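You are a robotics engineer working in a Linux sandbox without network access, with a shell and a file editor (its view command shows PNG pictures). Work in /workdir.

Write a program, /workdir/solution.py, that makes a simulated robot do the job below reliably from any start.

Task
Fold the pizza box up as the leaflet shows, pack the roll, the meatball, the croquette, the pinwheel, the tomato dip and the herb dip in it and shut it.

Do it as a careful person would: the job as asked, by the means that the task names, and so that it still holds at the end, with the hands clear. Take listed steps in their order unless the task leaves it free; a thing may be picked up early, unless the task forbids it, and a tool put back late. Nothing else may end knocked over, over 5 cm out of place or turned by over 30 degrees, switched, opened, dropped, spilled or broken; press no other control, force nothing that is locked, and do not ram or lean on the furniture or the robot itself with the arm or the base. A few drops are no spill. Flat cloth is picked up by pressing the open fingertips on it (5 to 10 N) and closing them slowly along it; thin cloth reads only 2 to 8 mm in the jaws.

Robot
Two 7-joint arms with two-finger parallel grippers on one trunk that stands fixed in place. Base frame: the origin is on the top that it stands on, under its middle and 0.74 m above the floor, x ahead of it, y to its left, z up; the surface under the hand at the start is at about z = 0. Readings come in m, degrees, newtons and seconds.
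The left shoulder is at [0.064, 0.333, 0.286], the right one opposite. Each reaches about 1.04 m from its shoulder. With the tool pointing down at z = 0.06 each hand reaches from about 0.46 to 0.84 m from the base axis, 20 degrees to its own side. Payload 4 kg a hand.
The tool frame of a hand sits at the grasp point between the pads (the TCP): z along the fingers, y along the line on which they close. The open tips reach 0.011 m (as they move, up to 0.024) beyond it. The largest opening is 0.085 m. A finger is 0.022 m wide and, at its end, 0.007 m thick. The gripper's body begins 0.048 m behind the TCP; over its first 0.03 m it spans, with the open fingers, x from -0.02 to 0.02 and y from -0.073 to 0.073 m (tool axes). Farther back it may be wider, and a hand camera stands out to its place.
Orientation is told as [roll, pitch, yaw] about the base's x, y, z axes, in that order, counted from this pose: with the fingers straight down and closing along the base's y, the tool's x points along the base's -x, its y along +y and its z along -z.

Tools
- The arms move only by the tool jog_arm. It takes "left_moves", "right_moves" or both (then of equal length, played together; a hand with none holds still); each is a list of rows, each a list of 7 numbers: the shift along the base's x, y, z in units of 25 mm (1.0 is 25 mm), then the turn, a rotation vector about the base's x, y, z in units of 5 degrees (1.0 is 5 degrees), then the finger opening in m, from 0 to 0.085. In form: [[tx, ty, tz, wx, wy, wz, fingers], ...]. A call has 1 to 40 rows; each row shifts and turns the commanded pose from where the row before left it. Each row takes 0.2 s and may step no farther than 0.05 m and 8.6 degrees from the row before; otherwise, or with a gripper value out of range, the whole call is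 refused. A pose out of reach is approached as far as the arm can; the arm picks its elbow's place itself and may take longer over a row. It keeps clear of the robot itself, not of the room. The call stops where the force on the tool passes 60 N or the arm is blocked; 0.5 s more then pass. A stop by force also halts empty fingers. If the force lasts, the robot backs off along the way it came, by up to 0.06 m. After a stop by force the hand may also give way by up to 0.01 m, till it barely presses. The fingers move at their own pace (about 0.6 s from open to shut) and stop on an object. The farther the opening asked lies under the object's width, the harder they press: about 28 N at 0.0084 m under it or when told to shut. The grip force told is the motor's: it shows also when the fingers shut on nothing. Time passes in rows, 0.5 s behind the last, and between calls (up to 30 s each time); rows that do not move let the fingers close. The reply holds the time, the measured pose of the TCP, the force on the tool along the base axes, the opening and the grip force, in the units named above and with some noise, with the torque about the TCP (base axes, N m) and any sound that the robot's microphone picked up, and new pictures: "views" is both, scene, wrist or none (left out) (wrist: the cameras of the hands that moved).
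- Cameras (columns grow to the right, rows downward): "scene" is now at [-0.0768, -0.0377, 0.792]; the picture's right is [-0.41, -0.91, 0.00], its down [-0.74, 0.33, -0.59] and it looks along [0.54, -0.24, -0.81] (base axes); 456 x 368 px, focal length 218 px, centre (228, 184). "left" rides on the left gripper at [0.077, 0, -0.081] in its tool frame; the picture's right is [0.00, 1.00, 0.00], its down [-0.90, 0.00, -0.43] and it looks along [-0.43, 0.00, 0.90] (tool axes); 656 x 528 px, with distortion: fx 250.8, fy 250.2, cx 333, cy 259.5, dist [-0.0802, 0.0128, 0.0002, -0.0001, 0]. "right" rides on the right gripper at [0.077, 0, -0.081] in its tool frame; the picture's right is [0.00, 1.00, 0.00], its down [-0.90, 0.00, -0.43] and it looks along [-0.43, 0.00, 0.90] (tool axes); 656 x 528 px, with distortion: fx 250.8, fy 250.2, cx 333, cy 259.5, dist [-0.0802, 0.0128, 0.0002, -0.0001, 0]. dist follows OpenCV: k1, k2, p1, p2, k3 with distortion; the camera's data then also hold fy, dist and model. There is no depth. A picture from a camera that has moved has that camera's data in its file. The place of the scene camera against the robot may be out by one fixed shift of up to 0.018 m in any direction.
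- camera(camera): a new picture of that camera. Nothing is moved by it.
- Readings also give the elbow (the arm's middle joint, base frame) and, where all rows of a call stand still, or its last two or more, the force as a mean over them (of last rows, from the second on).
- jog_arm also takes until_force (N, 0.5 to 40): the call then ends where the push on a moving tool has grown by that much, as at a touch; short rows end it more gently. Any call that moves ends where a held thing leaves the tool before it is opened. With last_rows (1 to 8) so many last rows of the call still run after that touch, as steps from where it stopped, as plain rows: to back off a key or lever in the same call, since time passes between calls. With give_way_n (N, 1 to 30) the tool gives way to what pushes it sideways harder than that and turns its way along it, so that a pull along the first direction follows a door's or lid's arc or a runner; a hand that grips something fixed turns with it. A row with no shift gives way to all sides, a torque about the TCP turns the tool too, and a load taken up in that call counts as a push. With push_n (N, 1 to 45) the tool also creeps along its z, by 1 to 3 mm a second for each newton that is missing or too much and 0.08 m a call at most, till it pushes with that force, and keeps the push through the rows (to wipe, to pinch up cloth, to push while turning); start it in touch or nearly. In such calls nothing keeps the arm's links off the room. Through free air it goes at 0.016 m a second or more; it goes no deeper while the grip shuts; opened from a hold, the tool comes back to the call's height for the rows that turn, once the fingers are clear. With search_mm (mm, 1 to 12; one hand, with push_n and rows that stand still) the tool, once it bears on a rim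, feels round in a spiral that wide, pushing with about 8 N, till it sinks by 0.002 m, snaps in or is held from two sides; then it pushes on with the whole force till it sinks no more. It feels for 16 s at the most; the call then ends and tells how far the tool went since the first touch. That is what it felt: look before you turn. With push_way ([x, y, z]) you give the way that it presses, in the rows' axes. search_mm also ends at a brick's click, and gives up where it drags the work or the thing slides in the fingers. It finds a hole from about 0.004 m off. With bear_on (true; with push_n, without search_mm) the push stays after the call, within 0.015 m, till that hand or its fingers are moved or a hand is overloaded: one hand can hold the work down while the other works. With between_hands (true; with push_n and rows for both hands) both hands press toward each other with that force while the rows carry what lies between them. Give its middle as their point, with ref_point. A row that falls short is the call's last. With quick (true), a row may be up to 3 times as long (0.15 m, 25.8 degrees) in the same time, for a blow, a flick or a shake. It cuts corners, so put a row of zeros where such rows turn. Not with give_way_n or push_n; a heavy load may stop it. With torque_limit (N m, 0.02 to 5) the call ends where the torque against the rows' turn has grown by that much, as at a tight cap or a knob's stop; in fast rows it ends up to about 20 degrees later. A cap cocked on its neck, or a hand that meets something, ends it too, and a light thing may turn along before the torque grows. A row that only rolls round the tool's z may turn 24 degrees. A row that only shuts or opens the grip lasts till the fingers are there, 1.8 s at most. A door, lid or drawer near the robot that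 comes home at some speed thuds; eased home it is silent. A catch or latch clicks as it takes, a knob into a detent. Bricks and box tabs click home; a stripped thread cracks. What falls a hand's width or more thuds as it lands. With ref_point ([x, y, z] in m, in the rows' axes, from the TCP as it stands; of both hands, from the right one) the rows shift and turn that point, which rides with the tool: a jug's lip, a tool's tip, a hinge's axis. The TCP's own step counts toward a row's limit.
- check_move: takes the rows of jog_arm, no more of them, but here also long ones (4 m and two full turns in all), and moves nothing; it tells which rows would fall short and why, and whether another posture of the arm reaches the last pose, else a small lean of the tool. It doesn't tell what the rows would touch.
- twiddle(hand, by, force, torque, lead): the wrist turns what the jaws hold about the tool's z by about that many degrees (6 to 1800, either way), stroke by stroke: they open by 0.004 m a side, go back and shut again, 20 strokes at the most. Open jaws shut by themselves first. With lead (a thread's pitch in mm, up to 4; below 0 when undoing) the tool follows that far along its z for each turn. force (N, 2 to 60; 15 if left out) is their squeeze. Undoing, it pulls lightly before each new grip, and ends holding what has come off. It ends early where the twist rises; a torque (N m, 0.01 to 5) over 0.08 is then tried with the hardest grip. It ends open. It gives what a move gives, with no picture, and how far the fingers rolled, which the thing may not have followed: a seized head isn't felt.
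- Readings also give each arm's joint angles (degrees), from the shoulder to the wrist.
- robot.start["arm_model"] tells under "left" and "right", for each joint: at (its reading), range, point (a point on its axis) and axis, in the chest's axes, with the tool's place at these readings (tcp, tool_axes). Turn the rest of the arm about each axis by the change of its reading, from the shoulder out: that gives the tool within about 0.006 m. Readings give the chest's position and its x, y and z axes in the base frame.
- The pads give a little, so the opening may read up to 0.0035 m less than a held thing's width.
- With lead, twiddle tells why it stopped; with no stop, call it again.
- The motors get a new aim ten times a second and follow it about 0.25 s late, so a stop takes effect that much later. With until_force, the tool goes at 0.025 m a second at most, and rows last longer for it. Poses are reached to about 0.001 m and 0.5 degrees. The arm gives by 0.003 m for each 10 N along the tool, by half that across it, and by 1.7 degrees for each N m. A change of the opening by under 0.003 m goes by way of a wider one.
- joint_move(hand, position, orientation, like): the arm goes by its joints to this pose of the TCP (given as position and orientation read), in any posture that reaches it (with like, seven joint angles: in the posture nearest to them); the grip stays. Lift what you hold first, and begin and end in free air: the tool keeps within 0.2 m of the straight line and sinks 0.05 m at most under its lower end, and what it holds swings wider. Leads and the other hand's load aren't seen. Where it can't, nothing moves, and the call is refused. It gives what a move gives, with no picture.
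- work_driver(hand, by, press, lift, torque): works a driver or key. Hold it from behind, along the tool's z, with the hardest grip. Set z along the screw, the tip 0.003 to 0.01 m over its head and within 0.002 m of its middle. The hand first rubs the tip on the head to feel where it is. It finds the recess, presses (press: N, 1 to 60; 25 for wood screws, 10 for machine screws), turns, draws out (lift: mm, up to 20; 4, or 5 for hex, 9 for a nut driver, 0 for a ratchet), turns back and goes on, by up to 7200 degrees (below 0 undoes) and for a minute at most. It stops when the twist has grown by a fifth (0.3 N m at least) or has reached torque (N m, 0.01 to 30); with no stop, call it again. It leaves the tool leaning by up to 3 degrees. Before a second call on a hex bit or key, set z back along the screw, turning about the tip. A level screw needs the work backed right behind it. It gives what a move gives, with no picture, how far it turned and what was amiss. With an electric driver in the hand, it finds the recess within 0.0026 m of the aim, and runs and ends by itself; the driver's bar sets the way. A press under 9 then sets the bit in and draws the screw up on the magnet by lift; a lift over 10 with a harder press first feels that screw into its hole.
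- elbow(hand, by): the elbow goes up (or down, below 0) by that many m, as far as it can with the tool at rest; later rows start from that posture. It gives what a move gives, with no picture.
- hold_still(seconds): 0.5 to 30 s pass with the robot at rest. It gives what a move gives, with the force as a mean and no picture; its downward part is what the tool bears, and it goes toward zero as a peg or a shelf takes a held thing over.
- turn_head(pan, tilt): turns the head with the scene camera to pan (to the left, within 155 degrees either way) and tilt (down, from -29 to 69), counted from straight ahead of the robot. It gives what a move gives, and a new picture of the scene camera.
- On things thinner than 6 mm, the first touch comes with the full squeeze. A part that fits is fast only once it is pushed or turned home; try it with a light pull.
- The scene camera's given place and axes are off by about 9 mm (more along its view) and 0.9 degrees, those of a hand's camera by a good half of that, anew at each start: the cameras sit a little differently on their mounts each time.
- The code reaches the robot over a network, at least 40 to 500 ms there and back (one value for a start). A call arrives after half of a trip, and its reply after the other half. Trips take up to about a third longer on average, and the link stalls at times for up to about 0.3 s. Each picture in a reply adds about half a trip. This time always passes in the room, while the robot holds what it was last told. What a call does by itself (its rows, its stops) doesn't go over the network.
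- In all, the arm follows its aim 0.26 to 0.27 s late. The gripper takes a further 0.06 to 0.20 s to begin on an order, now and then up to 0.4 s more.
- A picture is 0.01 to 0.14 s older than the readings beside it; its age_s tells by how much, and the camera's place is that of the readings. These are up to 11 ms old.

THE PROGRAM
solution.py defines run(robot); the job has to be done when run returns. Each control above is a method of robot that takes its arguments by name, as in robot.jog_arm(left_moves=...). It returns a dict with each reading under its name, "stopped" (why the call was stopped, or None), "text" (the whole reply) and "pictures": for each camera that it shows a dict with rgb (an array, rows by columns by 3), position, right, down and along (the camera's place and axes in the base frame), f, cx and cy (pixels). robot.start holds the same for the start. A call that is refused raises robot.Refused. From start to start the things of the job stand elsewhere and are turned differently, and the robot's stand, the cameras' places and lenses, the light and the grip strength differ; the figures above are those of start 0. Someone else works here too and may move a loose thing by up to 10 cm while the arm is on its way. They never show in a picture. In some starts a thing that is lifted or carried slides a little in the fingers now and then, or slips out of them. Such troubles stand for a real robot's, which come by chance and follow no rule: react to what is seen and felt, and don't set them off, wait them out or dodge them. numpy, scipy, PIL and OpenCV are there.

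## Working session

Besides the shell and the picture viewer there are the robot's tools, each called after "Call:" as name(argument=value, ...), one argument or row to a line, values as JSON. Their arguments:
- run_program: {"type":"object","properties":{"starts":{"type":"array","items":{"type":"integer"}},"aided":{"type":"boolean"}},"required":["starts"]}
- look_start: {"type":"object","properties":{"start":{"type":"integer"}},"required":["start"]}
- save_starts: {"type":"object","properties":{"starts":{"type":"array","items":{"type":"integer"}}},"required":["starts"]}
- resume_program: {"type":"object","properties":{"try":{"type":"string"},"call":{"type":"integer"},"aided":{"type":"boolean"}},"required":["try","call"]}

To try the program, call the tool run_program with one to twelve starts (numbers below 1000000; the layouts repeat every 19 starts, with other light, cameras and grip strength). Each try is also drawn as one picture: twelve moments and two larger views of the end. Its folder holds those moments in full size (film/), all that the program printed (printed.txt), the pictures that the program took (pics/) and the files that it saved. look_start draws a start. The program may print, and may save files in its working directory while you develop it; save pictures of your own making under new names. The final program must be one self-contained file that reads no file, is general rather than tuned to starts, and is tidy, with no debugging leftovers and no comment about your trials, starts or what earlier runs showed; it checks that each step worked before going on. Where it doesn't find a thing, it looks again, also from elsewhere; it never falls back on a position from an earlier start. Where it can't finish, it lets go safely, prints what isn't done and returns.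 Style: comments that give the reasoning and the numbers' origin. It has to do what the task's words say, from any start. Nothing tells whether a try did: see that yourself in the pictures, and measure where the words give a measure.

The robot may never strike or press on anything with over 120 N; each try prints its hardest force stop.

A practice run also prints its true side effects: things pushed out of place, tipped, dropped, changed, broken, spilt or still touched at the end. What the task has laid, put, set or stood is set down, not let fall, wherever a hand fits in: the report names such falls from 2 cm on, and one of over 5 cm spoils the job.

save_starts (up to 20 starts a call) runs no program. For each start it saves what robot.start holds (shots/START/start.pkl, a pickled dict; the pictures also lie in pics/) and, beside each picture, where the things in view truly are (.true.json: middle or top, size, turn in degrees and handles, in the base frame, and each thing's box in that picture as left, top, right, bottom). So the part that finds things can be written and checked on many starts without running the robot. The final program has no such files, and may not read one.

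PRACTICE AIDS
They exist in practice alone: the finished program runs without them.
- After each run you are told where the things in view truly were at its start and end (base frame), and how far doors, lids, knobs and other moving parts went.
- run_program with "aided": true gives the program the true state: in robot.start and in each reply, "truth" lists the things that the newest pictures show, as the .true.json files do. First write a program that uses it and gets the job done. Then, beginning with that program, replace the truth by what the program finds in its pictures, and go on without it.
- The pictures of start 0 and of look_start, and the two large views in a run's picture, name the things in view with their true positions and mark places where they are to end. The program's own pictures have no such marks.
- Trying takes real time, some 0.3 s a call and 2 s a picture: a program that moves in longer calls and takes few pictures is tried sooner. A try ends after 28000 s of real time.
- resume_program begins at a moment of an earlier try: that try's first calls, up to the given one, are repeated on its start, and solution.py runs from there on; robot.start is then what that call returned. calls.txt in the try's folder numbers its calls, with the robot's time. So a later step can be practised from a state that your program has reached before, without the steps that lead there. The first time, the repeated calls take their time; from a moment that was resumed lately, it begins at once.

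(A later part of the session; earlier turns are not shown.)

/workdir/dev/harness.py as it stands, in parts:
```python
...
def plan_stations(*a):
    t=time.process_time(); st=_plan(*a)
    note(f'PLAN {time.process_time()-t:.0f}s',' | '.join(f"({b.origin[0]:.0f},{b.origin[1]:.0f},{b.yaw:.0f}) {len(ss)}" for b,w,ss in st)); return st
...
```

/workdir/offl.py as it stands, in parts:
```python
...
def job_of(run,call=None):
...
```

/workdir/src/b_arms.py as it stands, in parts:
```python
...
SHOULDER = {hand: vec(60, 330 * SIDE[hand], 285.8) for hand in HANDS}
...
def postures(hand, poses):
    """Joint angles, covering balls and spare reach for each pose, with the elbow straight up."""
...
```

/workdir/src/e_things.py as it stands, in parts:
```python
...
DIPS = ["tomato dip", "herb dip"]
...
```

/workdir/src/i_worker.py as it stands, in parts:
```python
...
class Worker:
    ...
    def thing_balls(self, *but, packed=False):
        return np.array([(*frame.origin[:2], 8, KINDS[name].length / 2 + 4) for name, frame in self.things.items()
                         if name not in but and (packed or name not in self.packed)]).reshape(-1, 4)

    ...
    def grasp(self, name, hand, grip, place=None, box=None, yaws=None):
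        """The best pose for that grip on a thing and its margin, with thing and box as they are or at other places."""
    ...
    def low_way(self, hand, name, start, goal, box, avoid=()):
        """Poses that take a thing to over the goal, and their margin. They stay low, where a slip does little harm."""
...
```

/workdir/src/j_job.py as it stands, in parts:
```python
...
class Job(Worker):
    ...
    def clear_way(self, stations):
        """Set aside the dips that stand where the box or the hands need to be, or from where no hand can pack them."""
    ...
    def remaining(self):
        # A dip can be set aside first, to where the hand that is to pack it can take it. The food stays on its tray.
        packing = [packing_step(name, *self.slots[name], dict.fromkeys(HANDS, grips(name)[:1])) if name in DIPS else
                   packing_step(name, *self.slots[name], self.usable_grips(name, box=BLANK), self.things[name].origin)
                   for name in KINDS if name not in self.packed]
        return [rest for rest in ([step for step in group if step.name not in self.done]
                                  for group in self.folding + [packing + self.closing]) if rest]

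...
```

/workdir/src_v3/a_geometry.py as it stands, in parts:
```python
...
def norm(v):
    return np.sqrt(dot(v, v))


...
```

```bash
cd /workdir; sed -n 1,60p src/j_job.py; sed -n 125,140p src/j_job.py; sed -n 305,434p src/j_job.py
```

```text
# ---------------------------------------------------------------- the job

class Job(Worker):
    def __init__(self, robot):
        super().__init__(robot)
        self.folding, self.closing = folding_steps(), closing_steps()
        self.done = []
        self.tries = 0

    def take_up(self, step):
        """Choose a hand, a route and the other hand's poses for a step."""
        arms, options = self.arms, []
        for _, choice in choices(arms, step, self.box, self.thing_balls()):
            if choice.margin <= 0:
                continue
            other, helps = OTHER[choice.hand], []
            start = postures(choice.hand, self.box.pose(*choice.route.legs[0][0]))[0]
            merit = min(choice.margin, AMPLE) - np.abs(start - arms.joints(choice.hand)).max() / 90
            for phase, margins in enumerate(choice.helps):
                poses = stack(self.placed([poses[0] for poses in step.helps[phase]]))
                # A hand that holds the box already had best stay, and the more upright it is the better it presses.
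                stays = self.bears_at(other, poses) & (margins > 6)
                merits = (np.minimum(margins, min(choice.margin, AMPLE)) + 15 * stays - 20 * (1 + poses.R[:, 2, 2])
                          - np.abs(postures(other, poses)[0] - arms.joints(other)).max(1) / 180 - 99 * (margins <= 0))
                merit += merits.max() - min(choice.margin, AMPLE)
                helps.append(step.helps[phase][np.argmax(merits)])
            options.append((merit, choice.hand, choice.route, helps))
        if not options:
            raise Failed("the arms cannot do this where the box stands")
        return max(options, key=lambda option: option[0])[1:]

    def bears_at(self, hand, poses):
        here = self.arms.measured(hand)
        return ((self.holder == hand) & (norm(poses.tip - here.tip) < 12)
                & (np.abs(poses.R - self.arms.told[hand].R).max((-1, -2)) < .1))

    def begin(self, step, force=42):
        """Have one hand hold the box down and the other hover where it starts to work."""
        hand, route, helps = self.take_up(step)
        other, spot = OTHER[hand], helps[0][0]
        if not self.bears_at(other, self.box.pose(*spot)):
            self.rise(hand)
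            self.bear_on(other, spot, force)
        self.approach(hand, self.box.pose(*route.legs[0][0]))
        if self.holder != other:
            # The holding hand had to let this one pass.
            self.holder = hand
            self.bear_on(other, spot, force)
        self.look()
        return hand, route, helps

    def finish(self, step, hand, doubt=4, **least):
        """Lift the hand and see that the creases rest at these angles at least."""
        self.rise(hand)
        folds = self.look(step.folds, doubt)
        for name, angle in least.items():
            if folds[name] < angle:
                raise Failed("the %s rests at only %.0f degrees" % (name, folds[name]))

    def prise(self, hand, route, length, push, least=45):
        self.arms.move(hand, *self.placed(route.legs[0]))
        self.finish(step, hand, **{step.subject: 78})

    def raise_front(self, step):
        hand, route, _ = self.begin(step)
        if 2 * self.box.folds["front wall"] + self.box.folds["wall top"] + self.box.folds["inner wall"] < 16:
            # Under 8.5 N the fingers slip. Over 12.7 N the strip buckles at its last crease, which then takes
            # more than its share of the roll, so that the tabs end too high to lock.
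            self.prise(hand, route, 63.5, 10.3, 60)
        self.approach(hand, self.box.pose(*route.legs[1][0]))
        self.look({"front wall": 7, "wall top": 6, "inner wall": 1})
        poses = self.placed(route.legs[1])
        self.arms.move(hand, poses[0])
        self.arms.trace(hand, poses + poses[:3:-1], pace=8)
        self.finish(step, hand, **{"front wall": 8})

            raise Failed("the lid does not stay shut")

    def clear_way(self, stations):
        """Set aside the dips that stand where the box or the hands need to be, or from where no hand can pack them."""
        card = np.vstack([box.at(place[:2], place[2]).points() for box, way, _ in stations for place in way[::-3]])
        taken = np.ones(COARSE.shape, bool)
        taken[tuple(np.round(COARSE.index(card)).astype(int).T)] = False
        # The fingers work up to 50 beside the card.
        away = ndimage.distance_transform_edt(taken, COARSE.cell) - 50
        last = stations[-1][0].folded({"back wall": 43, "lid": 10, "flap": 96})
        points, self.hover = COARSE.points().reshape(-1, 3), 90
        folded = len(stations) == 1 and stations[0][2][0].action == "pack"
        for name in [name for name in DIPS if name not in self.packed]:
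            present = look_up(away, COARSE.index(self.things[name].origin[None]))[0]
            handy = best_margin(self.arms, self.packing(name, box=last), last, None) > 2
            if handy and (folded or present > 35):
                continue
            room = np.min([away.ravel(), self.room.space(points) - 10, self.room.inside(self.room.table, points) - 20]
                          + [norm(points - ball[:3]) - ball[3] - 10 for ball in self.thing_balls(name)]
                          + [norm(points - foot[:3]) - foot[3] - 70 for foot in BODY[BODY[:, 2] == 0]], 0)
            order = np.argsort(norm(points - self.things[name].origin) / 60 - np.minimum(room, 45))
            parkings = self.parkings(name, points[order[room[order] > max(present * handy, 22)]], last)
            for _, hand, grip, goal in sorted(parkings, key=lambda parking: parking[0])[:1]:
                self.pick_up(name, hand, grip)
                self.carry(goal)
                self.set_down(goal)

    def parkings(self, name, points, last):
        """Ways to set a dip down at one of the points, each with the mean height of its way there and on to the box.

        The search ends with the first that is low, or with the twelfth.
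        """
        sources, found = self.usable_grips(name), []
        while len(points) and len(found) < 12 and not (found and found[-1][0] < 60):
            place = Frame(points[0])
            able = [(hand, grip) for hand in HANDS for grip in sources[hand]
                    if self.grasp(name, hand, grip, place)[1] > 12]
            onward = [choice for _, choice in choices(self.arms, self.packing(name, place, last), last, None)
                      if choice.margin > 8] if able else []
            points = points[norm(points - place.origin) > (80 if onward else 15)]
            if onward:
                (hand, grip), (_, packer, route, _) = able[0], onward[0]
                goal = self.grasp(name, hand, grip, place)[0]
                ways = [self.low_way(hand, name, self.grasp(name, hand, grip)[0], goal, self.box),
                        self.low_way(packer, name, self.grasp(name, packer, route.grip, place, last)[0],
                                     last.pose(*route.legs[0][0]), last)]
                height = np.mean([way.tip[:, 2].mean() if margin > 0 else HIGH for way, margin in ways])
                found.append((height, hand, grip, goal))
        return found

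    def let_go(self):
        """Put back what is in the hand, let go of the card and draw the hands back."""
        arms = self.arms
        if arms.load and arms.measured(arms.load[0]).w > KINDS[arms.load[1]].width - 12:
            source = arms.load[2]
            self.carry(source)
            self.set_down(source)
        arms.load = None
        for hand in sorted(HANDS, key=lambda hand: hand == self.holder):
            if arms.measured(hand).w > arms.told[hand].w + 1.5:
                arms.grip(hand, min(arms.measured(hand).w + 20, OPEN))
            self.rise(hand)

    def recover(self):
        """After a mishap, let go and see how things stand."""
        arms, load = self.arms, self.arms.load
        if load:
            self.things[load[1]] = Frame(arms.told[load[0]].tip[:2])
        self.let_go()
        self.look(doubt=15, anywhere=True)
        if not load:
            return
        hand, name, _ = load
        arms.grip(hand, OPEN)
        if not self.spot(name, hand):
            self.seek(name, self.things[name].origin)
        spot = self.box.local(self.things[name].origin)[:2]
        beyond_reach = not any(self.usable_grips(name).values())
        if beyond_reach and self.fixed and all(np.abs(spot) < (85, 62)):
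            # It has fallen into a corner of the box, and takes the slot that is nearest.
            owner = min(KINDS.keys() - self.packed, key=lambda other: norm(spot - self.slots[other][0]))
            self.slots[owner] = self.slots[name]
            self.packed.append(name)
        elif beyond_reach:
            # The map has only upper bounds for heights. The thing lies in plain view, so all is low around it.
            near = norm(COARSE.points() - self.things[name].origin) < 100
            self.room.set_heights(np.minimum(self.room.heights, np.where(near, 15, TALLEST)))
        if name in DIPS:
            self.stand_up(name)

    def remaining(self):
        # A dip can be set aside first, to where the hand that is to pack it can take it. The food stays on its tray.
        packing = [packing_step(name, *self.slots[name], dict.fromkeys(HANDS, grips(name)[:1])) if name in DIPS else
                   packing_step(name, *self.slots[name], self.usable_grips(name, box=BLANK), self.things[name].origin)
                   for name in KINDS if name not in self.packed]
        return [rest for rest in ([step for step in group if step.name not in self.done]
                                  for group in self.folding + [packing + self.closing]) if rest]

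    def undone(self):
        folding, closing = ([step.name for step in steps if step.name not in self.done]
                            for steps in (sum(self.folding, []), self.closing))
        return folding + ["pack the " + name for name in KINDS if name not in self.packed] + closing

    def work(self):
        """Plan and do what remains; after a mishap let go, look and plan anew."""
        self.survey()
        for mishaps in itertools.count():
            try:
                if mishaps:
                    self.recover()
                stations = plan_stations(self.arms, self.remaining(), self.box, self.thing_balls(*DIPS))
                self.clear_way(stations)
                for _, way, steps in stations:
                    self.move_box(way[-1])
                    for step in steps:
                        self.do(step)
                return
            except Failed as failure:
                self.tries += 1
                if self.tries > 3 or mishaps > 12:
                    raise
                print("Trying again:", failure)

    def do(self, step):
        self.hover = step.hover
        getattr(self, step.action)(step)
        self.done.append(step.name)
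        self.tries = 0
```

```bash
cd /workdir; sed -n 112,200p src/i_worker.py; sed -n 270,330p src/i_worker.py; sed -n 362,428p src/i_worker.py; sed -n 1,46p src/h_plan.py; sed -n 122,178p src/h_plan.py; sed -n 28,66p src/f_room.py
```

```text
        return self.box.folds

    def placed(self, poses):
        return [self.box.pose(*pose) for pose in poses]

    def thing_balls(self, *but, packed=False):
        return np.array([(*frame.origin[:2], 8, KINDS[name].length / 2 + 4) for name, frame in self.things.items()
                         if name not in but and (packed or name not in self.packed)]).reshape(-1, 4)

    def rise(self, hand):
        arms = self.arms
        pose = arms.told[hand]._replace(tip=arms.measured(hand).tip)
        if self.holder == hand:
            # The push is taken off along the way it came, so that the card isn't dragged.
            self.holder = None
            arms.trace(hand, [pose], pace=4, rest=0)
        pose = arms.told[hand]
        height = next((z for z in (self.hover, (self.hover + HOVER) / 2)
                       if arms.ease(hand, [raised(pose, z)], arms.balls(OTHER[hand]))[0] > 0), HOVER)
        try:
            if pose.tip[2] < height - 1:
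                arms.move(hand, raised(pose, height))
        except Blocked:
            if arms.told[hand].tip[2] < WALL + 10:
                raise

    def make_way(self, hand, needed):
        """Take this hand aside if it is near the balls `needed`."""
        if gaps(self.arms.balls(hand)[:, :3], needed) < 35:
            try:
                self.retreat(hand, needed, 70)
            except Blocked:
                self.retreat(OTHER[hand], needed, 200)
                self.retreat(hand, needed, 70)

    def retreat(self, hand, needed, distance):
        """Take a hand about that far from the balls `needed`, from the other arm and from the box."""
        arms = self.arms
        self.rise(hand)
        needed = np.vstack([needed, arms.balls(OTHER[hand]), self.box.balls()])
        places = [Frame(SHOULDER[hand][:2], yaw).pose((r, 0, z), down(camera), arms.told[hand].w)
                  for yaw in range(-90, 91, 15) for r in (270, 340, 410, 480) for z in (130, 220, 330)
                  for camera in (-120, -60, 0, 60, 120)]
        places = [place for place, ease in zip(places, arms.ease(hand, places)) if ease > 15]
        joints, balls, _ = postures(hand, places)
        merit = np.minimum([gaps(some, needed) for some in balls], distance)
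        merit -= np.abs(joints - arms.joints(hand)).max(1) / 10
        arms.travel(hand, [places[k] for k in np.argsort(-merit)[:40]], HOVER, [self.box.balls()])

    def approach(self, hand, pose, *later):
        """Bring a hand to hover over a pose, with the other hand out of its way there and at the later poses."""
        arms, goal = self.arms, raised(pose, self.hover)
        needed = swept(hand, [pose, goal, *later])
        self.rise(hand)
        if self.holder != OTHER[hand]:
            self.make_way(OTHER[hand], needed)
        if abs(arms.told[hand].w - pose.w) > 1:
            arms.move(hand, arms.told[hand]._replace(w=pose.w), rest=2)
        floor = min(goal.tip[2], arms.told[hand].tip[2])
        try:
            arms.travel(hand, [goal], floor, [self.box.balls()])
        except Blocked:
            self.retreat(OTHER[hand], needed, 200)
            arms.travel(hand, [goal], floor, [self.box.balls()])

    def press(self, hand, pose, force):
        """Press straight down at the pose with that force.

        The arm gives by 1 for each 1 to 4.5 N, and as it does it shoves sideways, where it is softer still.
        """
        aim = shifted(pose, -force / 4.5 * Z)
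        for _ in range(8):
            self.arms.trace(hand, [aim], pace=4, rest=3)
            excess = self.arms.force(hand) - force * Z
            if norm(excess) < 1.5 + .07 * force:
                break
            aim = shifted(aim, np.clip(excess / vec(2, 2, 2.8), -8, 8))
            if norm(aim.tip - pose.tip) > 31:
                # Any farther from its aim, the arm would count as blocked.
                break
        if excess[2] < -.6 * force:
            raise Failed("the hand met nothing to press on")

    def bear_on(self, hand, local, force):
        """Set a hand on the box at a pose in the box's frame, after a last look, and press."""
        self.approach(hand, self.box.pose(*local))
        self.look()
        self.arms.move(hand, shifted(self.box.pose(*local), 4 * Z))
        self.press(hand, self.box.pose(*local), force)
        self.look(doubt=15)

    def grasp(self, name, hand, grip, place=None, box=None, yaws=None):
        """The best pose for that grip on a thing and its margin, with thing and box as they are or at other places."""
        place, kind = place or self.things[name], KINDS[name]
        poses = [with_opening(place.child((0, 0), yaw).pose(*grip), kind.width + 16)
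                 for yaw in yaws or range(0, 360, 15 if kind.width == kind.length else 180)]
        avoid = np.vstack([self.thing_balls(name, packed=True), (box or self.box).balls(8)])
        # The map is too coarse for the last 30 down to the tray.
        margins = np.min([self.arms.ease(hand, raised(stack(poses), z), avoid) for z in (45, 90)]
                         + [gaps(hand_balls(stack(poses)), avoid) + 15], 0)
        roll = postures(hand, poses)[0][:, 6]
        best = np.argmax(np.minimum(margins, 15) - np.abs(roll) / 100 - np.abs(roll - self.arms.joints(hand)[6]) / 50)
        return poses[best], margins[best]

    def usable_grips(self, name, place=None, box=None):
        """For each hand the grips with which it can take a thing: the upright one if possible."""
        def usable(hand, some):
            return [grip for grip in some if self.grasp(name, hand, grip, place, box)[1] > 5]

        return {hand: usable(hand, grips(name)[:1]) or usable(hand, grips(name)[1:]) for hand in HANDS}

    def lower(self, hand, pose, force, pace):
        """Go down toward the pose till something is touched; returns whether it was."""
        start = self.arms.told[hand]
        count = min(int(norm(pose.tip - start.tip) / pace) + 1, 40)
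        path = [blend(start, pose, (k + 1) / count) for k in range(count)]
        stopped = self.arms.send({hand: path}, until_force=force)
        if stopped and "out of reach" in stopped:
            raise Blocked(stopped)
        return bool(stopped)

    def check_held(self, hand, name):
        if not KINDS[name].width - 12 < self.arms.measured(hand).w < KINDS[name].length + 5:
            raise Failed("the %s is not between the fingers" % name)

    def pick_up(self, name, hand, grip):
        for _ in range(4):
            self.approach(hand, self.grasp(name, hand, grip)[0])
            if not self.spot(name, hand):
                self.seek(name, self.things[name].origin)
                self.approach(hand, self.grasp(name, hand, grip)[0])
                self.spot(name, hand)
            pose, margin = self.grasp(name, hand, grip)
            if margin < 0:
                raise Failed("the %s is out of this hand's reach" % name)
            here = self.arms.told[hand]
            if norm((pose.tip - here.tip)[:2]) < 10 and norm(turn_between(here.R, pose.R)) < 70:
                break
        else:
            raise Failed("the %s does not stay in one place" % name)
        self.take(name, hand, pose)

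    def take(self, name, hand, pose):
        self.arms.move(hand, raised(pose, 60))
        if self.lower(hand, pose, 5, 4):
            raise Failed("the fingers came down on something")
        self.arms.grip(hand, 0)
        self.check_held(hand, name)
        self.arms.load = hand, name, self.arms.told[hand]


    def low_way(self, hand, name, start, goal, box, avoid=()):
        """Poses that take a thing to over the goal, and their margin. They stay low, where a slip does little harm."""
        arms, shares, random = self.arms, np.linspace(0, 1, 45), np.random.default_rng(0)
        rim, heights = turn(Z, np.arange(0, 360, 45)) @ vec(20, 0, 30), self.room.heights.astype(float)
        tops = np.vstack([box.points()] + [ball[:3] + rim for ball in self.thing_balls(name, packed=True)])
        cells = np.clip(np.round(COARSE.index(tops)), 0, np.array(COARSE.shape) - 1).astype(int)
        np.maximum.at(heights, tuple(cells.T), tops[:, 2])
        # The thing hangs 12.5 under the fingertips, and up to 30 once it has slid in them.
        # Even so it has to pass over whatever lies within 55.
        heights = ndimage.maximum_filter(heights, footprint=disc(5)) + 35
        avoid = np.vstack([box.balls(), *avoid])

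        # The way of a move by the joints turns the wrist the right way round. It is bent by three waves.
        way = arms.way(hand, [raised(pose, HOVER) for pose in (start, start, goal)])
        gone = np.r_[0, np.cumsum(norm(np.diff(way.tip, axis=0)) + 1e-3)]
        x, y, yaws = (np.interp(shares * gone[-1], gone, values) for values in
                      (*way.tip.T[:2], np.unwrap(azimuth(way.R[:, :, 1].T), period=360)))
        R, waves = turn(Z, yaws - yaws[-1]) @ goal.R, sind(np.outer(shares, (180, 360, 540)))

        def rated(bends):
            tips = np.c_[x, y, 0 * x] + waves @ bends
            needed = np.maximum(look_up(heights, np.round(COARSE.index(tips))), tips[:, 2])
            tips[:, 2] = (ndimage.maximum_filter(needed, 3) - norm((tips[:, None] - tips)[..., :2])).max(1)
            poses = Pose(tips, R, np.full(len(tips), KINDS[name].width))
            eases, steps = arms.ease(hand, poses, avoid), norm(np.diff(tips, axis=0)) + 1e-3
            # At the table's edge it would fall to the floor, 740 below.
            falls = tips[:, 2] + np.interp(self.room.inside(self.room.table, tips), (0, 30), (740, 0))
            cost = 30 * np.maximum(8 - eases, 0).sum() + np.average(falls[1:], weights=steps) + steps.sum() / 40
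            return cost, bends, poses, eases.min()

        tried = [rated(np.zeros((3, 3)))]
        for spread in np.geomspace(200, 10, 600):
            tried.sort(key=lambda entry: entry[0])
            parent = tried[random.integers(min(len(tried), spread / 10))][1]
            tried.append(rated(parent + random.normal(0, spread, (3, 3)) / ((1,), (2,), (3,))))
        return min(tried, key=lambda entry: entry[0])[2:]

    def carry(self, goal):
        """Take the load to over the goal."""
        arms, (hand, name, _) = self.arms, self.arms.load
        goal = with_opening(goal, KINDS[name].width)
        way, margin = self.low_way(hand, name, arms.measured(hand), goal, self.box)
        if arms.ease(hand, way, arms.balls(OTHER[hand])).min() < min(margin, 10):
            self.make_way(OTHER[hand], swept(hand, way))
            way, margin = self.low_way(hand, name, arms.measured(hand), goal, self.box, [arms.balls(OTHER[hand])])
        if margin > 0:
            arms.trace(hand, [with_opening(Pose(*fields), 0) for fields in zip(*way)], pace=16, rest=0)
        else:
            self.approach(hand, with_opening(goal, 0))
        self.check_held(hand, name)

    def set_down(self, pose):
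        """Lower the load at the pose until it stands, and let go."""
        arms, (hand, name, _) = self.arms, self.arms.load
        pose = with_opening(pose, 0)
        arms.move(hand, raised(pose, arms.told[hand].tip[2]))
        if self.lower(hand, shifted(pose, 9 * Z), 6, 5) and arms.told[hand].tip[2] > pose.tip[2] + 18:
            raise Failed("something is in the way of the " + name)
        self.lower(hand, shifted(pose, -7 * Z), 2.5, 1.2)
        self.check_held(hand, name)
        arms.load = None
        self.things[name] = Frame((*pose.tip[:2], KINDS[name].foot), azimuth(pose.R[:, 0]))
        arms.grip(hand, arms.measured(hand).w + 11)
        self.rise(hand)


# ---------------------------------------------------------------- where to do each step

NEEDED = 10.0  # The margin that a plan leaves, since the box creeps by some mm under each fold.
AMPLE = 25.0
Choice = namedtuple("Choice", "margin hand route helps")


def choices(arms, step, box, avoid):
    """For each hand and route, the margin with which the step can be done, and that of each help."""
    beside = np.inf
    if step.action == "pack":
        avoid = box.balls()
    if step.source is not None:
        # The hand, 65 to each side, has to get down to the thing beside the leaning lid.
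        beside = norm(avoid[:, :2] - step.source[:2]).min(initial=np.inf) - 65
    ranked = [(min(beside, *(arms.ease(hand, box.pose(*keys), avoid).min() for keys in step.key_poses[route])),
               hand, route) for hand in HANDS for route in step.routes[hand]]
    helpers = {}
    for ease, hand, route in sorted(ranked, key=lambda entry: -entry[0]):
        helps = []
        for phase, poses in enumerate(step.help_poses if ease > 0 else ()):
            if (hand, phase) not in helpers:
                poses = box.pose(*poses)
                # A hand that holds the card down needs table under it, and an arm that isn't soft from stretching.
                backed = np.minimum(arms.room.inside(arms.room.table, poses.tip) - 10,
                                    (800 - norm((poses.tip - SHOULDER[OTHER[hand]])[..., :2])) / 3)
                backed[poses.tip[..., 2] > 15] = np.inf
                helpers[hand, phase] = (np.minimum(arms.ease(OTHER[hand], poses, avoid), backed).min(-1),
                                        postures(OTHER[hand], poses)[1])
            margins, balls = helpers[hand, phase]
            margins = np.where(step.fitting[route][phase], margins, -99)
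            margins[margins > 0] = np.minimum(margins[margins > 0], gaps(
                balls[margins > 0], swept(hand, box.pose(*step.key_poses[route][phase]))).min(-1))
            helps.append(margins)
        yield ease, Choice(min([ease] + [margins.max() for margins in helps]), hand, route, helps)


def best_margin(arms, step, box, avoid):
    best = -99.0
    for ease, choice in choices(arms, step, box, avoid):
        best = max(best, choice.margin)
        if best >= min(ease, AMPLE):
            break
    return best


            for lean, toward in ((0, 0), (20, 90), (20, 270))]


def run_at(arms, groups, box, avoid, needed=NEEDED):
    """The steps that can be done one after the other with the box at this place, and a score for the place."""
    done, least = [], AMPLE
    for group in groups:
        margins = np.array([best_margin(arms, step, box, avoid) for step in group])
        if group[-1].action == "shut_lid":
            # The box isn't to be moved once it is packed.
            margins[:] = margins.min()
        able = margins >= needed
        done += [step for step, can in zip(group, able) if can]
        least = margins[able].min(initial=least)
        if not able.all():
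            return done, len(done) + .4 * np.clip(1 + (margins[~able] - needed) / 60, 0, 1).mean() + .4 * least / AMPLE
        for step in group:
            box = box.folded(step.folds)
    return done, len(done) + .4 * least / AMPLE


def next_station(arms, groups, box, avoid):
    """The best place that the box can be slid to, the way there and the steps that can be done there."""
    ways, tried, random = Ways(arms.room, box, avoid), {}, np.random.default_rng(0)
    places = ways.nodes
    free = np.flatnonzero(np.isfinite(ways.lengths) & (ways.spaces > 12))
    for _ in range(8):
        # Random places first, then ever closer neighbours of the best.
        for count, parents, spread in ((160, 0, 0), (10, 6, 80), (10, 3, 45), (10, 2, 30), (10, 1, 30)):
            best = sorted(tried, key=lambda node: -tried[node][1])[:parents]
            for near in [free[ways.apart(places[free], places[node]) < spread] for node in best] or [free]:
                for node in random.permutation(np.setdiff1d(near, list(tried)))[:count]:
                    steps, score = run_at(arms, groups, box.at(places[node, :2], places[node, 2]), avoid)
                    score += min(ways.spaces[node], 30) / 150 - min(ways.lengths[node], 3000) / 10000
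                    tried[node] = steps, score + bool(steps)
        node = max(tried, key=lambda node: tried[node][1], default=None)
        if node is not None and tried[node][0]:
            return box.at(places[node, :2], places[node, 2]), ways.to(places[node]), tried[node][0]
    raise Failed("there is no place where the arms can " + groups[0][0].name)


def plan_stations(arms, groups, box, avoid):
    """Places for the box, each with the way there and as long a run of steps as the two arms can do there."""
    # The blank may lie partly under an arm's foot, where it can't be folded.
    free = min(norm(box.points() - ball[:3]).min() - ball[3] for ball in BODY) > 0
    steps = run_at(arms, groups, box, avoid, NEEDED if len(groups) > 1 else 2)[0] if free else []
    stations = [(box, vec(*box.origin[:2], box.yaw)[None], steps)]
    while True:
        box, _, steps = stations[-1]
        for step in steps:
            box = box.folded(step.folds)
        groups = [rest for rest in ([step for step in group if step not in steps] for group in groups) if rest]
        if not groups:
            return stations
        stations.append(next_station(arms, groups, box, avoid))



class Room:
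    """Where the table is free and how much room the arms have."""

    def __init__(self):
        self.table = np.array([(0, -510), (300, 510)], float)
        self.free = None
        self.set_heights(np.zeros(COARSE.shape))

    def set_heights(self, heights):
        self.heights = heights
        # A wall may stand at either end of the table. Ahead and behind, the robot was given room to move.
        self.walls = np.array([(-200, min(self.table[0, 1], -510)), np.maximum(self.table[1] + (15, 0), (600, 510))])
        levels = np.arange(0, 900, COARSE.cell, dtype=np.float32)
        solid = levels < heights[..., None]
        self.field = np.full(solid.shape, 200, np.float32)
        for level, layer in zip(levels, np.moveaxis(solid, -1, 0)):
            if layer.any():
                across = ndimage.distance_transform_edt(~layer, COARSE.cell).astype(np.float32)
                np.minimum(self.field, np.hypot(across[..., None], levels - level), self.field)
        # The robot keeps its hands some 10 farther from the columns under its shoulders than they need to be.
        columns = (BODY[:, 1] != 0) & (BODY[:, 2] > 50) & (BODY[:, 2] < 200)
        for *middle, radius in (BODY + np.outer(columns, (0, 0, 0, 10))).astype(np.float32):
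            across = norm(COARSE.points(middle[2]) - np.array(middle))
            np.minimum(self.field, np.hypot(across[..., None], levels - middle[2]) - radius, self.field)

    @staticmethod
    def inside(rectangle, points):
        return np.minimum(points[..., :2] - rectangle[0], rectangle[1] - points[..., :2]).min(-1)

    def clearance(self, points):
        """How far points in the air are from walls, the robot's trunk and all that stands on the table."""
        index = np.concatenate([COARSE.index(points), points[..., 2:] / COARSE.cell], -1)
        return np.minimum(look_up(self.field, index), self.inside(self.walls, points))

    def space(self, points):
        """How far points on the table are from walls and from all that stands there, box and dips apart."""
        return np.minimum(look_up(self.free, FINE.index(points)), self.inside(self.walls, points))
```

View /workdir/m_097.png

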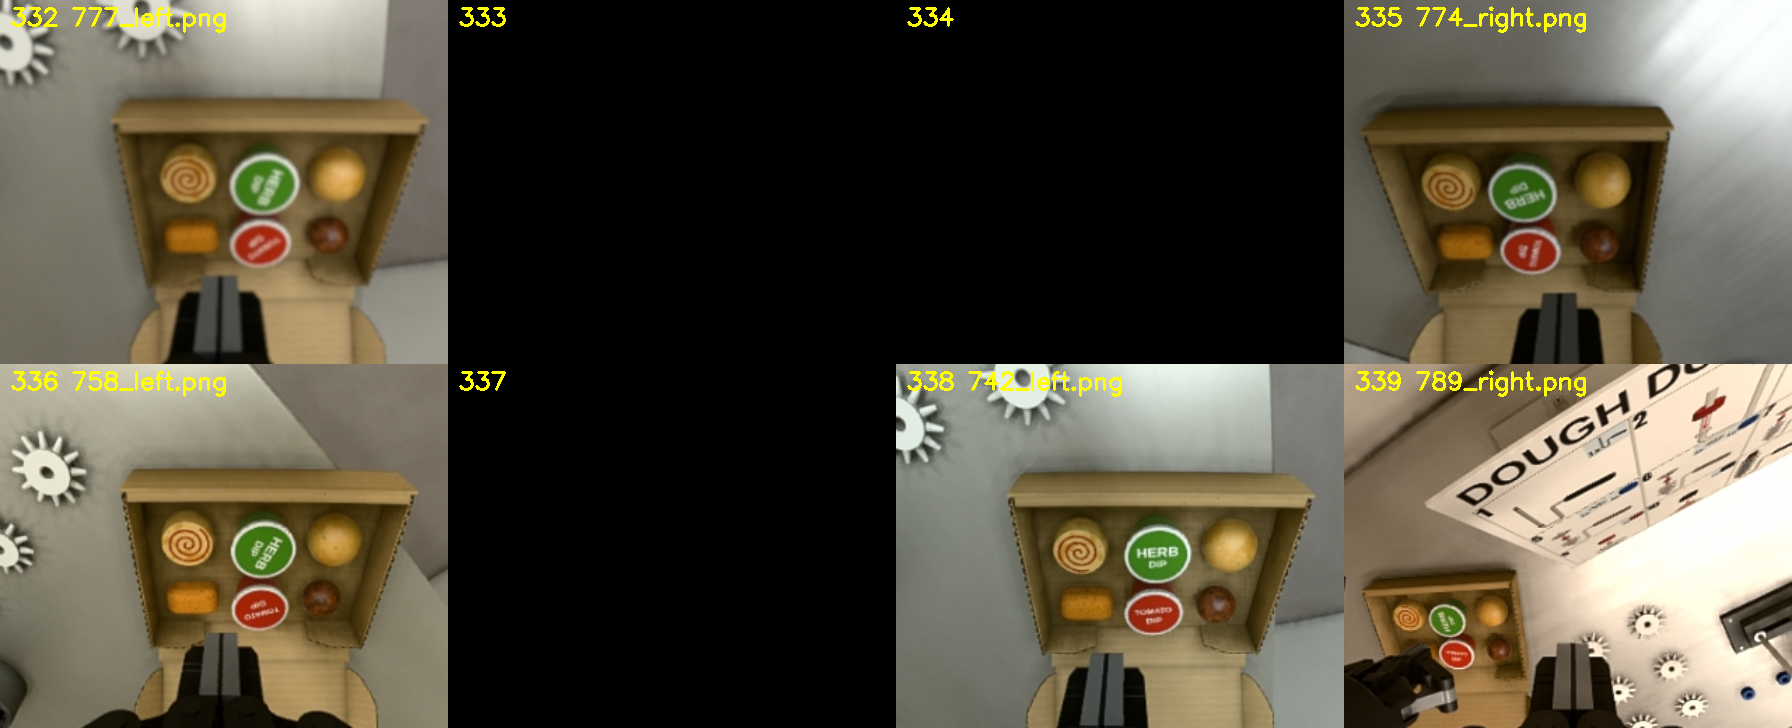

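```bash
cd /workdir; cat mont.py | head -30; cat mp.py; D=$(ls -d */*097*333* */*/*097*333* 2>/dev/null | head -1); echo $D; ls -d */*097* | head; cat offl.py
```

```text
import sys, glob, os, json
import numpy as np, cv2
run = sys.argv[1]
tiles = []
for d in sorted(glob.glob(f"runs/{run}_start*")):
    pics = sorted((p for p in glob.glob(d + "/pics/*.png") if "scene" not in p), key=lambda p: int(os.path.basename(p).split("_")[0]))
    chosen = None
    for p in pics[-24:-2]:
        if json.load(open(p[:-4] + ".json"))["position"][2] < 0.19: continue
        hsv = cv2.cvtColor(cv2.imread(p)[120:320, 230:430], cv2.COLOR_BGR2HSV)
        g = ((hsv[..., 0] > 30) & (hsv[..., 0] < 80) & (hsv[..., 1] > 90) & (hsv[..., 2] > 30)).sum()
        r = (((hsv[..., 0] < 7) | (hsv[..., 0] > 172)) & (hsv[..., 1] > 170) & (hsv[..., 2] > 40)).sum()
        if g > 300 and r > 250: chosen = p
    a = cv2.imread(chosen)[90:350, 170:490] if chosen else np.zeros((260, 320, 3), np.uint8)
    a = cv2.resize(a, None, fx=1.4, fy=1.4)
    cv2.putText(a, d[-3:] + " " + os.path.basename(chosen or ""), (10, 25), 0, .8, (0, 255, 255), 2)
    tiles.append(a)
while len(tiles) % 4: tiles.append(np.zeros_like(tiles[0]))
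cv2.imwrite(f"m_{run}.png", np.vstack([np.hstack(tiles[i:i + 4]) for i in range(0, len(tiles), 4)]))
import cv2, numpy as np, glob, os, sys
d='/workdir/runs/%s/pics/'%sys.argv[1].replace('_','_start')
ps=[glob.glob(d+'%03d_*.png'%int(n))[0] for n in sys.argv[2:]]
t=[]
for p in ps:
    a=cv2.resize(cv2.imread(p),(656,528)); cv2.putText(a,os.path.basename(p),(10,25),0,.8,(0,255,255),2); t.append(a)
n=3 if len(t)!=4 else 2
while len(t)%n: t.append(np.zeros_like(t[0]))
cv2.imwrite('/workdir/v1.png',np.vstack([np.hstack(t[i:i+n]) for i in range(0,len(t),n)]))
runs/097_start333
runs/097_start332
runs/097_start333
runs/097_start334
runs/097_start335
runs/097_start336
runs/097_start337
runs/097_start338
runs/097_start339
import glob,pickle,time,sys
exec(''.join(open(f).read() for f in sorted(glob.glob('/workdir/src/[a-j]*.py'))))
np.set_printoptions(precision=1,suppress=True,linewidth=200)
_G=[]
def job_of(run,call=None):
    h=pickle.load(open('/workdir/runs/'+run.replace('_','_start')+'/hist.pkl','rb')); room=h['room']
    ks=sorted(k for k in h if k!='room'); d=h[call or ks[0]]
    j=object.__new__(Job); j.room=Room(); j.arms=object.__new__(Arms); j.arms.room=j.room; j.arms.awkward={h:[] for h in HANDS}
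    if not _G: _G.extend([folding_steps(),closing_steps()])
    j.folding,j.closing=_G; j.slots=dict(SLOTS); j.mounts={}
    j.box=Box(*d['box']); j.things={k:Frame(*f) for k,f in d['things'].items()}
    for c,m in d['mounts'].items(): vars(j.mounts.setdefault(c,Mount(c))).update(m)
    j.arms.told={h:Pose(*p) for h,p in d['told'].items()}; vars(j).update(d['plain'])
    j.arms.reply={h+'_joint angles':postures(h,j.arms.told[h])[0] for h in HANDS}
    j.room.table=room[0]; j.room.free=room[1].astype(float); j.room.set_heights(room[2])
    return j
```

```bash
cd /workdir; for f in $(ls -d */0[89]*_*/printed.txt */*0[89][0-9]*/printed.txt 2>/dev/null | sort -u); do grep -H "was stopped" $f | cut -c1-330; done | tail -32
```

```text
runs/080_start312/printed.txt:Trying again: a move was stopped: stopped in row 26 (right hand): the held thing left the tool; the commanded pose is now the measured one
runs/086_start108/printed.txt:Trying again: a move was stopped: stopped in row 9 (left hand): the arm was blocked (hand on the other arm); the commanded pose is now the measured one
runs/088_start308/printed.txt:Trying again: a move was stopped: stopped in row 18 (right hand): the force on the tool passed its limit at 60 N (the readings are from after the stop); the commanded pose is now the measured one
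runs/088_start310/printed.txt:Trying again: a move was stopped: stopped in row 34 (left hand): the held thing left the tool; the commanded pose is now the measured one
runs/088_start312/printed.txt:Trying again: a move was stopped: stopped in row 12 (left hand): the arm was blocked (arm near the other arm); the commanded pose is now the measured one
runs/088_start312/printed.txt:Trying again: a move was stopped: stopped in row 40 (left hand): the held thing left the tool; the commanded pose is now the measured one
runs/088_start315/printed.txt:Trying again: a move was stopped: stopped in row 10 (right hand): the held thing left the tool; the commanded pose is now the measured one
runs/092_start316/printed.txt:Trying again: a move was stopped: stopped in row 5 (right hand): the force on the tool passed its limit at 60 N (the readings are from after the stop); the commanded pose is now the measured one
runs/092_start316/printed.txt:Trying again: a move was stopped: stopped in row 6 (right hand): the force on the tool passed its limit at 60 N (the readings are from after the stop); the commanded pose is now the measured one
runs/092_start316/printed.txt:Giving up: a move was stopped: stopped in row 8 (right hand): the force on the tool passed its limit at 60 N (the readings are from after the stop); the commanded pose is now the measured one
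runs/092_start320/printed.txt:Trying again: a move was stopped: stopped in row 35 (left hand): the held thing left the tool; the commanded pose is now the measured one
runs/096_start331/printed.txt:Trying again: a move was stopped: stopped in row 20 (right hand): the force on the tool passed its limit at 60 N (the readings are from after the stop); the commanded pose is now the measured one
runs/097_start333/printed.txt:Trying again: a move was stopped: stopped in row 34 (right hand): the arm was blocked (forearm on something outside); the commanded pose is now the measured one
runs/097_start333/printed.txt:Trying again: a move was stopped: stopped in row 20 (right hand): the arm was blocked (forearm on something outside); the commanded pose is now the measured one
runs/097_start333/printed.txt:Trying again: a move was stopped: stopped in row 2 (right hand): the arm was blocked (forearm on something outside); the commanded pose is now the measured one
runs/097_start333/printed.txt:Giving up: a move was stopped: stopped in row 24 (right hand): the arm was blocked (forearm on something outside); the commanded pose is now the measured one
runs/097_start333/printed.txt:The hands could not be drawn back: a move was stopped: stopped in row 3 (right hand): the arm was blocked (forearm on something outside); the commanded pose is now the measured one
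runs/097_start334/printed.txt:Trying again: a move was stopped: stopped in row 6 (left hand): the force on the tool passed its limit at 78 N (the readings are from after the stop); the commanded pose is now the measured one
runs/097_start334/printed.txt:Trying again: a move was stopped: stopped in row 6 (left hand): the force on the tool passed its limit at 73 N (the readings are from after the stop); the commanded pose is now the measured one
runs/097_start334/printed.txt:Trying again: a move was stopped: stopped in row 6 (left hand): the force on the tool passed its limit at 79 N (the readings are from after the stop); the commanded pose is now the measured one
runs/097_start334/printed.txt:Giving up: a move was stopped: stopped in row 6 (left hand): the force on the tool passed its limit at 76 N (the readings are from after the stop); the commanded pose is now the measured one
```

```bash
cd /workdir; ls runs/097_start337/pics/*.png | sed 's/.*\///' | sort -n | tail -22 | tr '\n' ' '; echo; tail -22 runs/097_start334/calls.txt | cut -c1-230 | head -8; echo; tail -14 runs/097_start333/calls.txt | cut -c1-200; sed -n '/^def folding_steps/,/^def /p' src/g_steps.py | head -30; grep -n "raise_front" -B16 -A4 src/g_steps.py | head -50
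cat > t9.py <<'E'
from offl import *
j=job_of('088_314')
print(j.things['herb dip'].origin, j.things['tomato dip'].origin, j.box.origin, j.box.yaw, j.room.table, j.room.walls)
t=time.time()
st=plan_stations(j.arms, j.remaining(), j.box, j.thing_balls(*DIPS))
print([(b.origin,b.yaw,len(s)) for b,w,s in st], time.time()-t)
pickle.dump([((b.origin,b.yaw,b.folds),w,[x.name for x in s]) for b,w,s in st],open('st314.pkl','wb'))
def pk(self,name,points,last,_o=Job.parkings):
    r=_o(self,name,points,last)
    for h,hand,grip,goal in r:
        way,m=self.low_way(hand,name,self.grasp(name,hand,grip)[0],goal,self.box)
        q=postures(hand,way)[0]
        print(name,round(h),hand,goal.tip,'m',round(m),'q1',q[[0,-1],0],'q2min',q[:,1].min().round(),'rmin',norm((way.tip-SHOULDER[hand])[:,:2]).min().round(),'xmin',way.tip[:,0].min().round())
    return []
Job.parkings=pk
j.clear_way(st)
E
timeout 200 python t9.py
```

```text
762_left.png 768_left.png 769_right.png 770_scene.png 779_left.png 780_right.png 781_scene.png 790_left.png 791_right.png 792_scene.png 800_left.png 801_right.png 802_scene.png 820_left.png 821_right.png 822_scene.png 827_left.png 828_right.png 829_scene.png 841_left.png 842_right.png 843_scene.png 
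362 720.6 s jog_arm
363 720.7 s camera
364 720.9 s camera
365 721.0 s camera
366 738.0 s joint_move
367 738.0 s camera
368 738.2 s camera
369 738.3 s camera

45 194.9 s joint_move
46 195.1 s camera
47 197.1 s jog_arm
48 200.0 s jog_arm
49 201.8 s jog_arm
50 211.1 s jog_arm
51 219.9 s jog_arm
52 227.7 s jog_arm
53 232.8 s jog_arm
54 234.3 s jog_arm
55 237.1 s joint_move
56 246.9 s jog_arm
57 253.2 s jog_arm
58 255.7 s jog_arm
def folding_steps():
    """In the leaflet's order; within a group the order is free."""
    return [[side_step(hand) for hand in HANDS], [ear_step(name) for name in EARS],
            [straighten_step(hand) for hand in HANDS], *front_steps(), loosening_steps(), *lid_steps(), [wings_step()]]


121-    routes = [Route([pusher(BLANK.crease(name, along), camera, out, 22) for out in (24, -2, 15)])
122-              for along in (-30, 30) for camera in (0, 180)]
123-    spots = [(40 * SIDE[hand], 20), (40 * SIDE[hand], -20), (0, 25), (0, -25)]
124-    return Step("straighten the " + name, "straighten", routes, [holds(spots, WALLS_UP)], {name: 89}, subject=name)
125-
126-
127-def front_steps():
128-    frame = BLANK.crease("front wall")
129-    helps = [holds([(0, 10), (0, 35), (-40, 25), (40, 25)], WALLS_UP)]
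130-    # Pushing the inner wall's edge only curls it. So it is prised up, and a leaning finger reaches under it.
131-    # Points are (out, z, lean, opening) from the front wall's crease; the flat strip ends 85 out.
132-    lift = [(88, 5, 30), (64, 5, 30)] + [(62 * cosd(a) + 1.5 * sind(a), 1.5 + 58 * sind(a), min(30, (90 - a) / 2))
133-                                         for a in range(10, 91, 10)]
134-    routes = [Route([pusher(frame, camera, 92, 0), pusher(frame, camera, 55, 50)],
135-                    [hook(frame, across, *point, 50) for point in lift], crease=frame.child((21.3, 0)), camera=camera)
136-              for camera in (0, 180) for across in (90, 270)]
137:    raising = Step("raise the front wall", "raise_front", routes, helps,
138-                   {"front wall": 28, "wall top": 20, "inner wall": 2}, 100)
139-
140-    # Shut fingers roll the inner wall over the ears and down inside. Then the jaws take both walls and squeeze them
141-    # together at their feet; squeezed higher up, the inner wall would ride up out of reach of the slots.
[119.7 -95.9   0. ] [ 302.9 -101.5    0. ] [ 218.5 -288.2    0. ] 83.7618620968887 [[-284. -940.]
 [ 392.  704.]] [[-200. -940.]
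 [ 600.  704.]]
[(array([ 218.5, -288.2,    0. ]), np.float64(83.7618620968887), 0), (array([ 298.5, -128.2,    0. ]), np.float64(83.7618620968887), 1), (array([ 298.5, -128.2,    0. ]), np.float64(167.7618620968887), 10), (array([ 278.5, -208.2,    0. ]), np.float64(-18.238137903111237), 5), (array([278.5, -48.2,   0. ]), np.float64(167.76186209688876), 8)] 33.74549126625061
tomato dip 59 right [-130. -120.   16.] m 10 q1 [ 43.2 132.1] q2min 11.0 rmin 236.0 xmin -130.0
herb dip 73 right [-130. -120.   16.] m 9 q1 [ 75.7 132.1] q2min 8.0 rmin 223.0 xmin -130.0
herb dip 44 left [330. 230.  16.] m 24 q1 [82.  20.3] q2min 22.0 rmin 288.0 xmin 120.0
```

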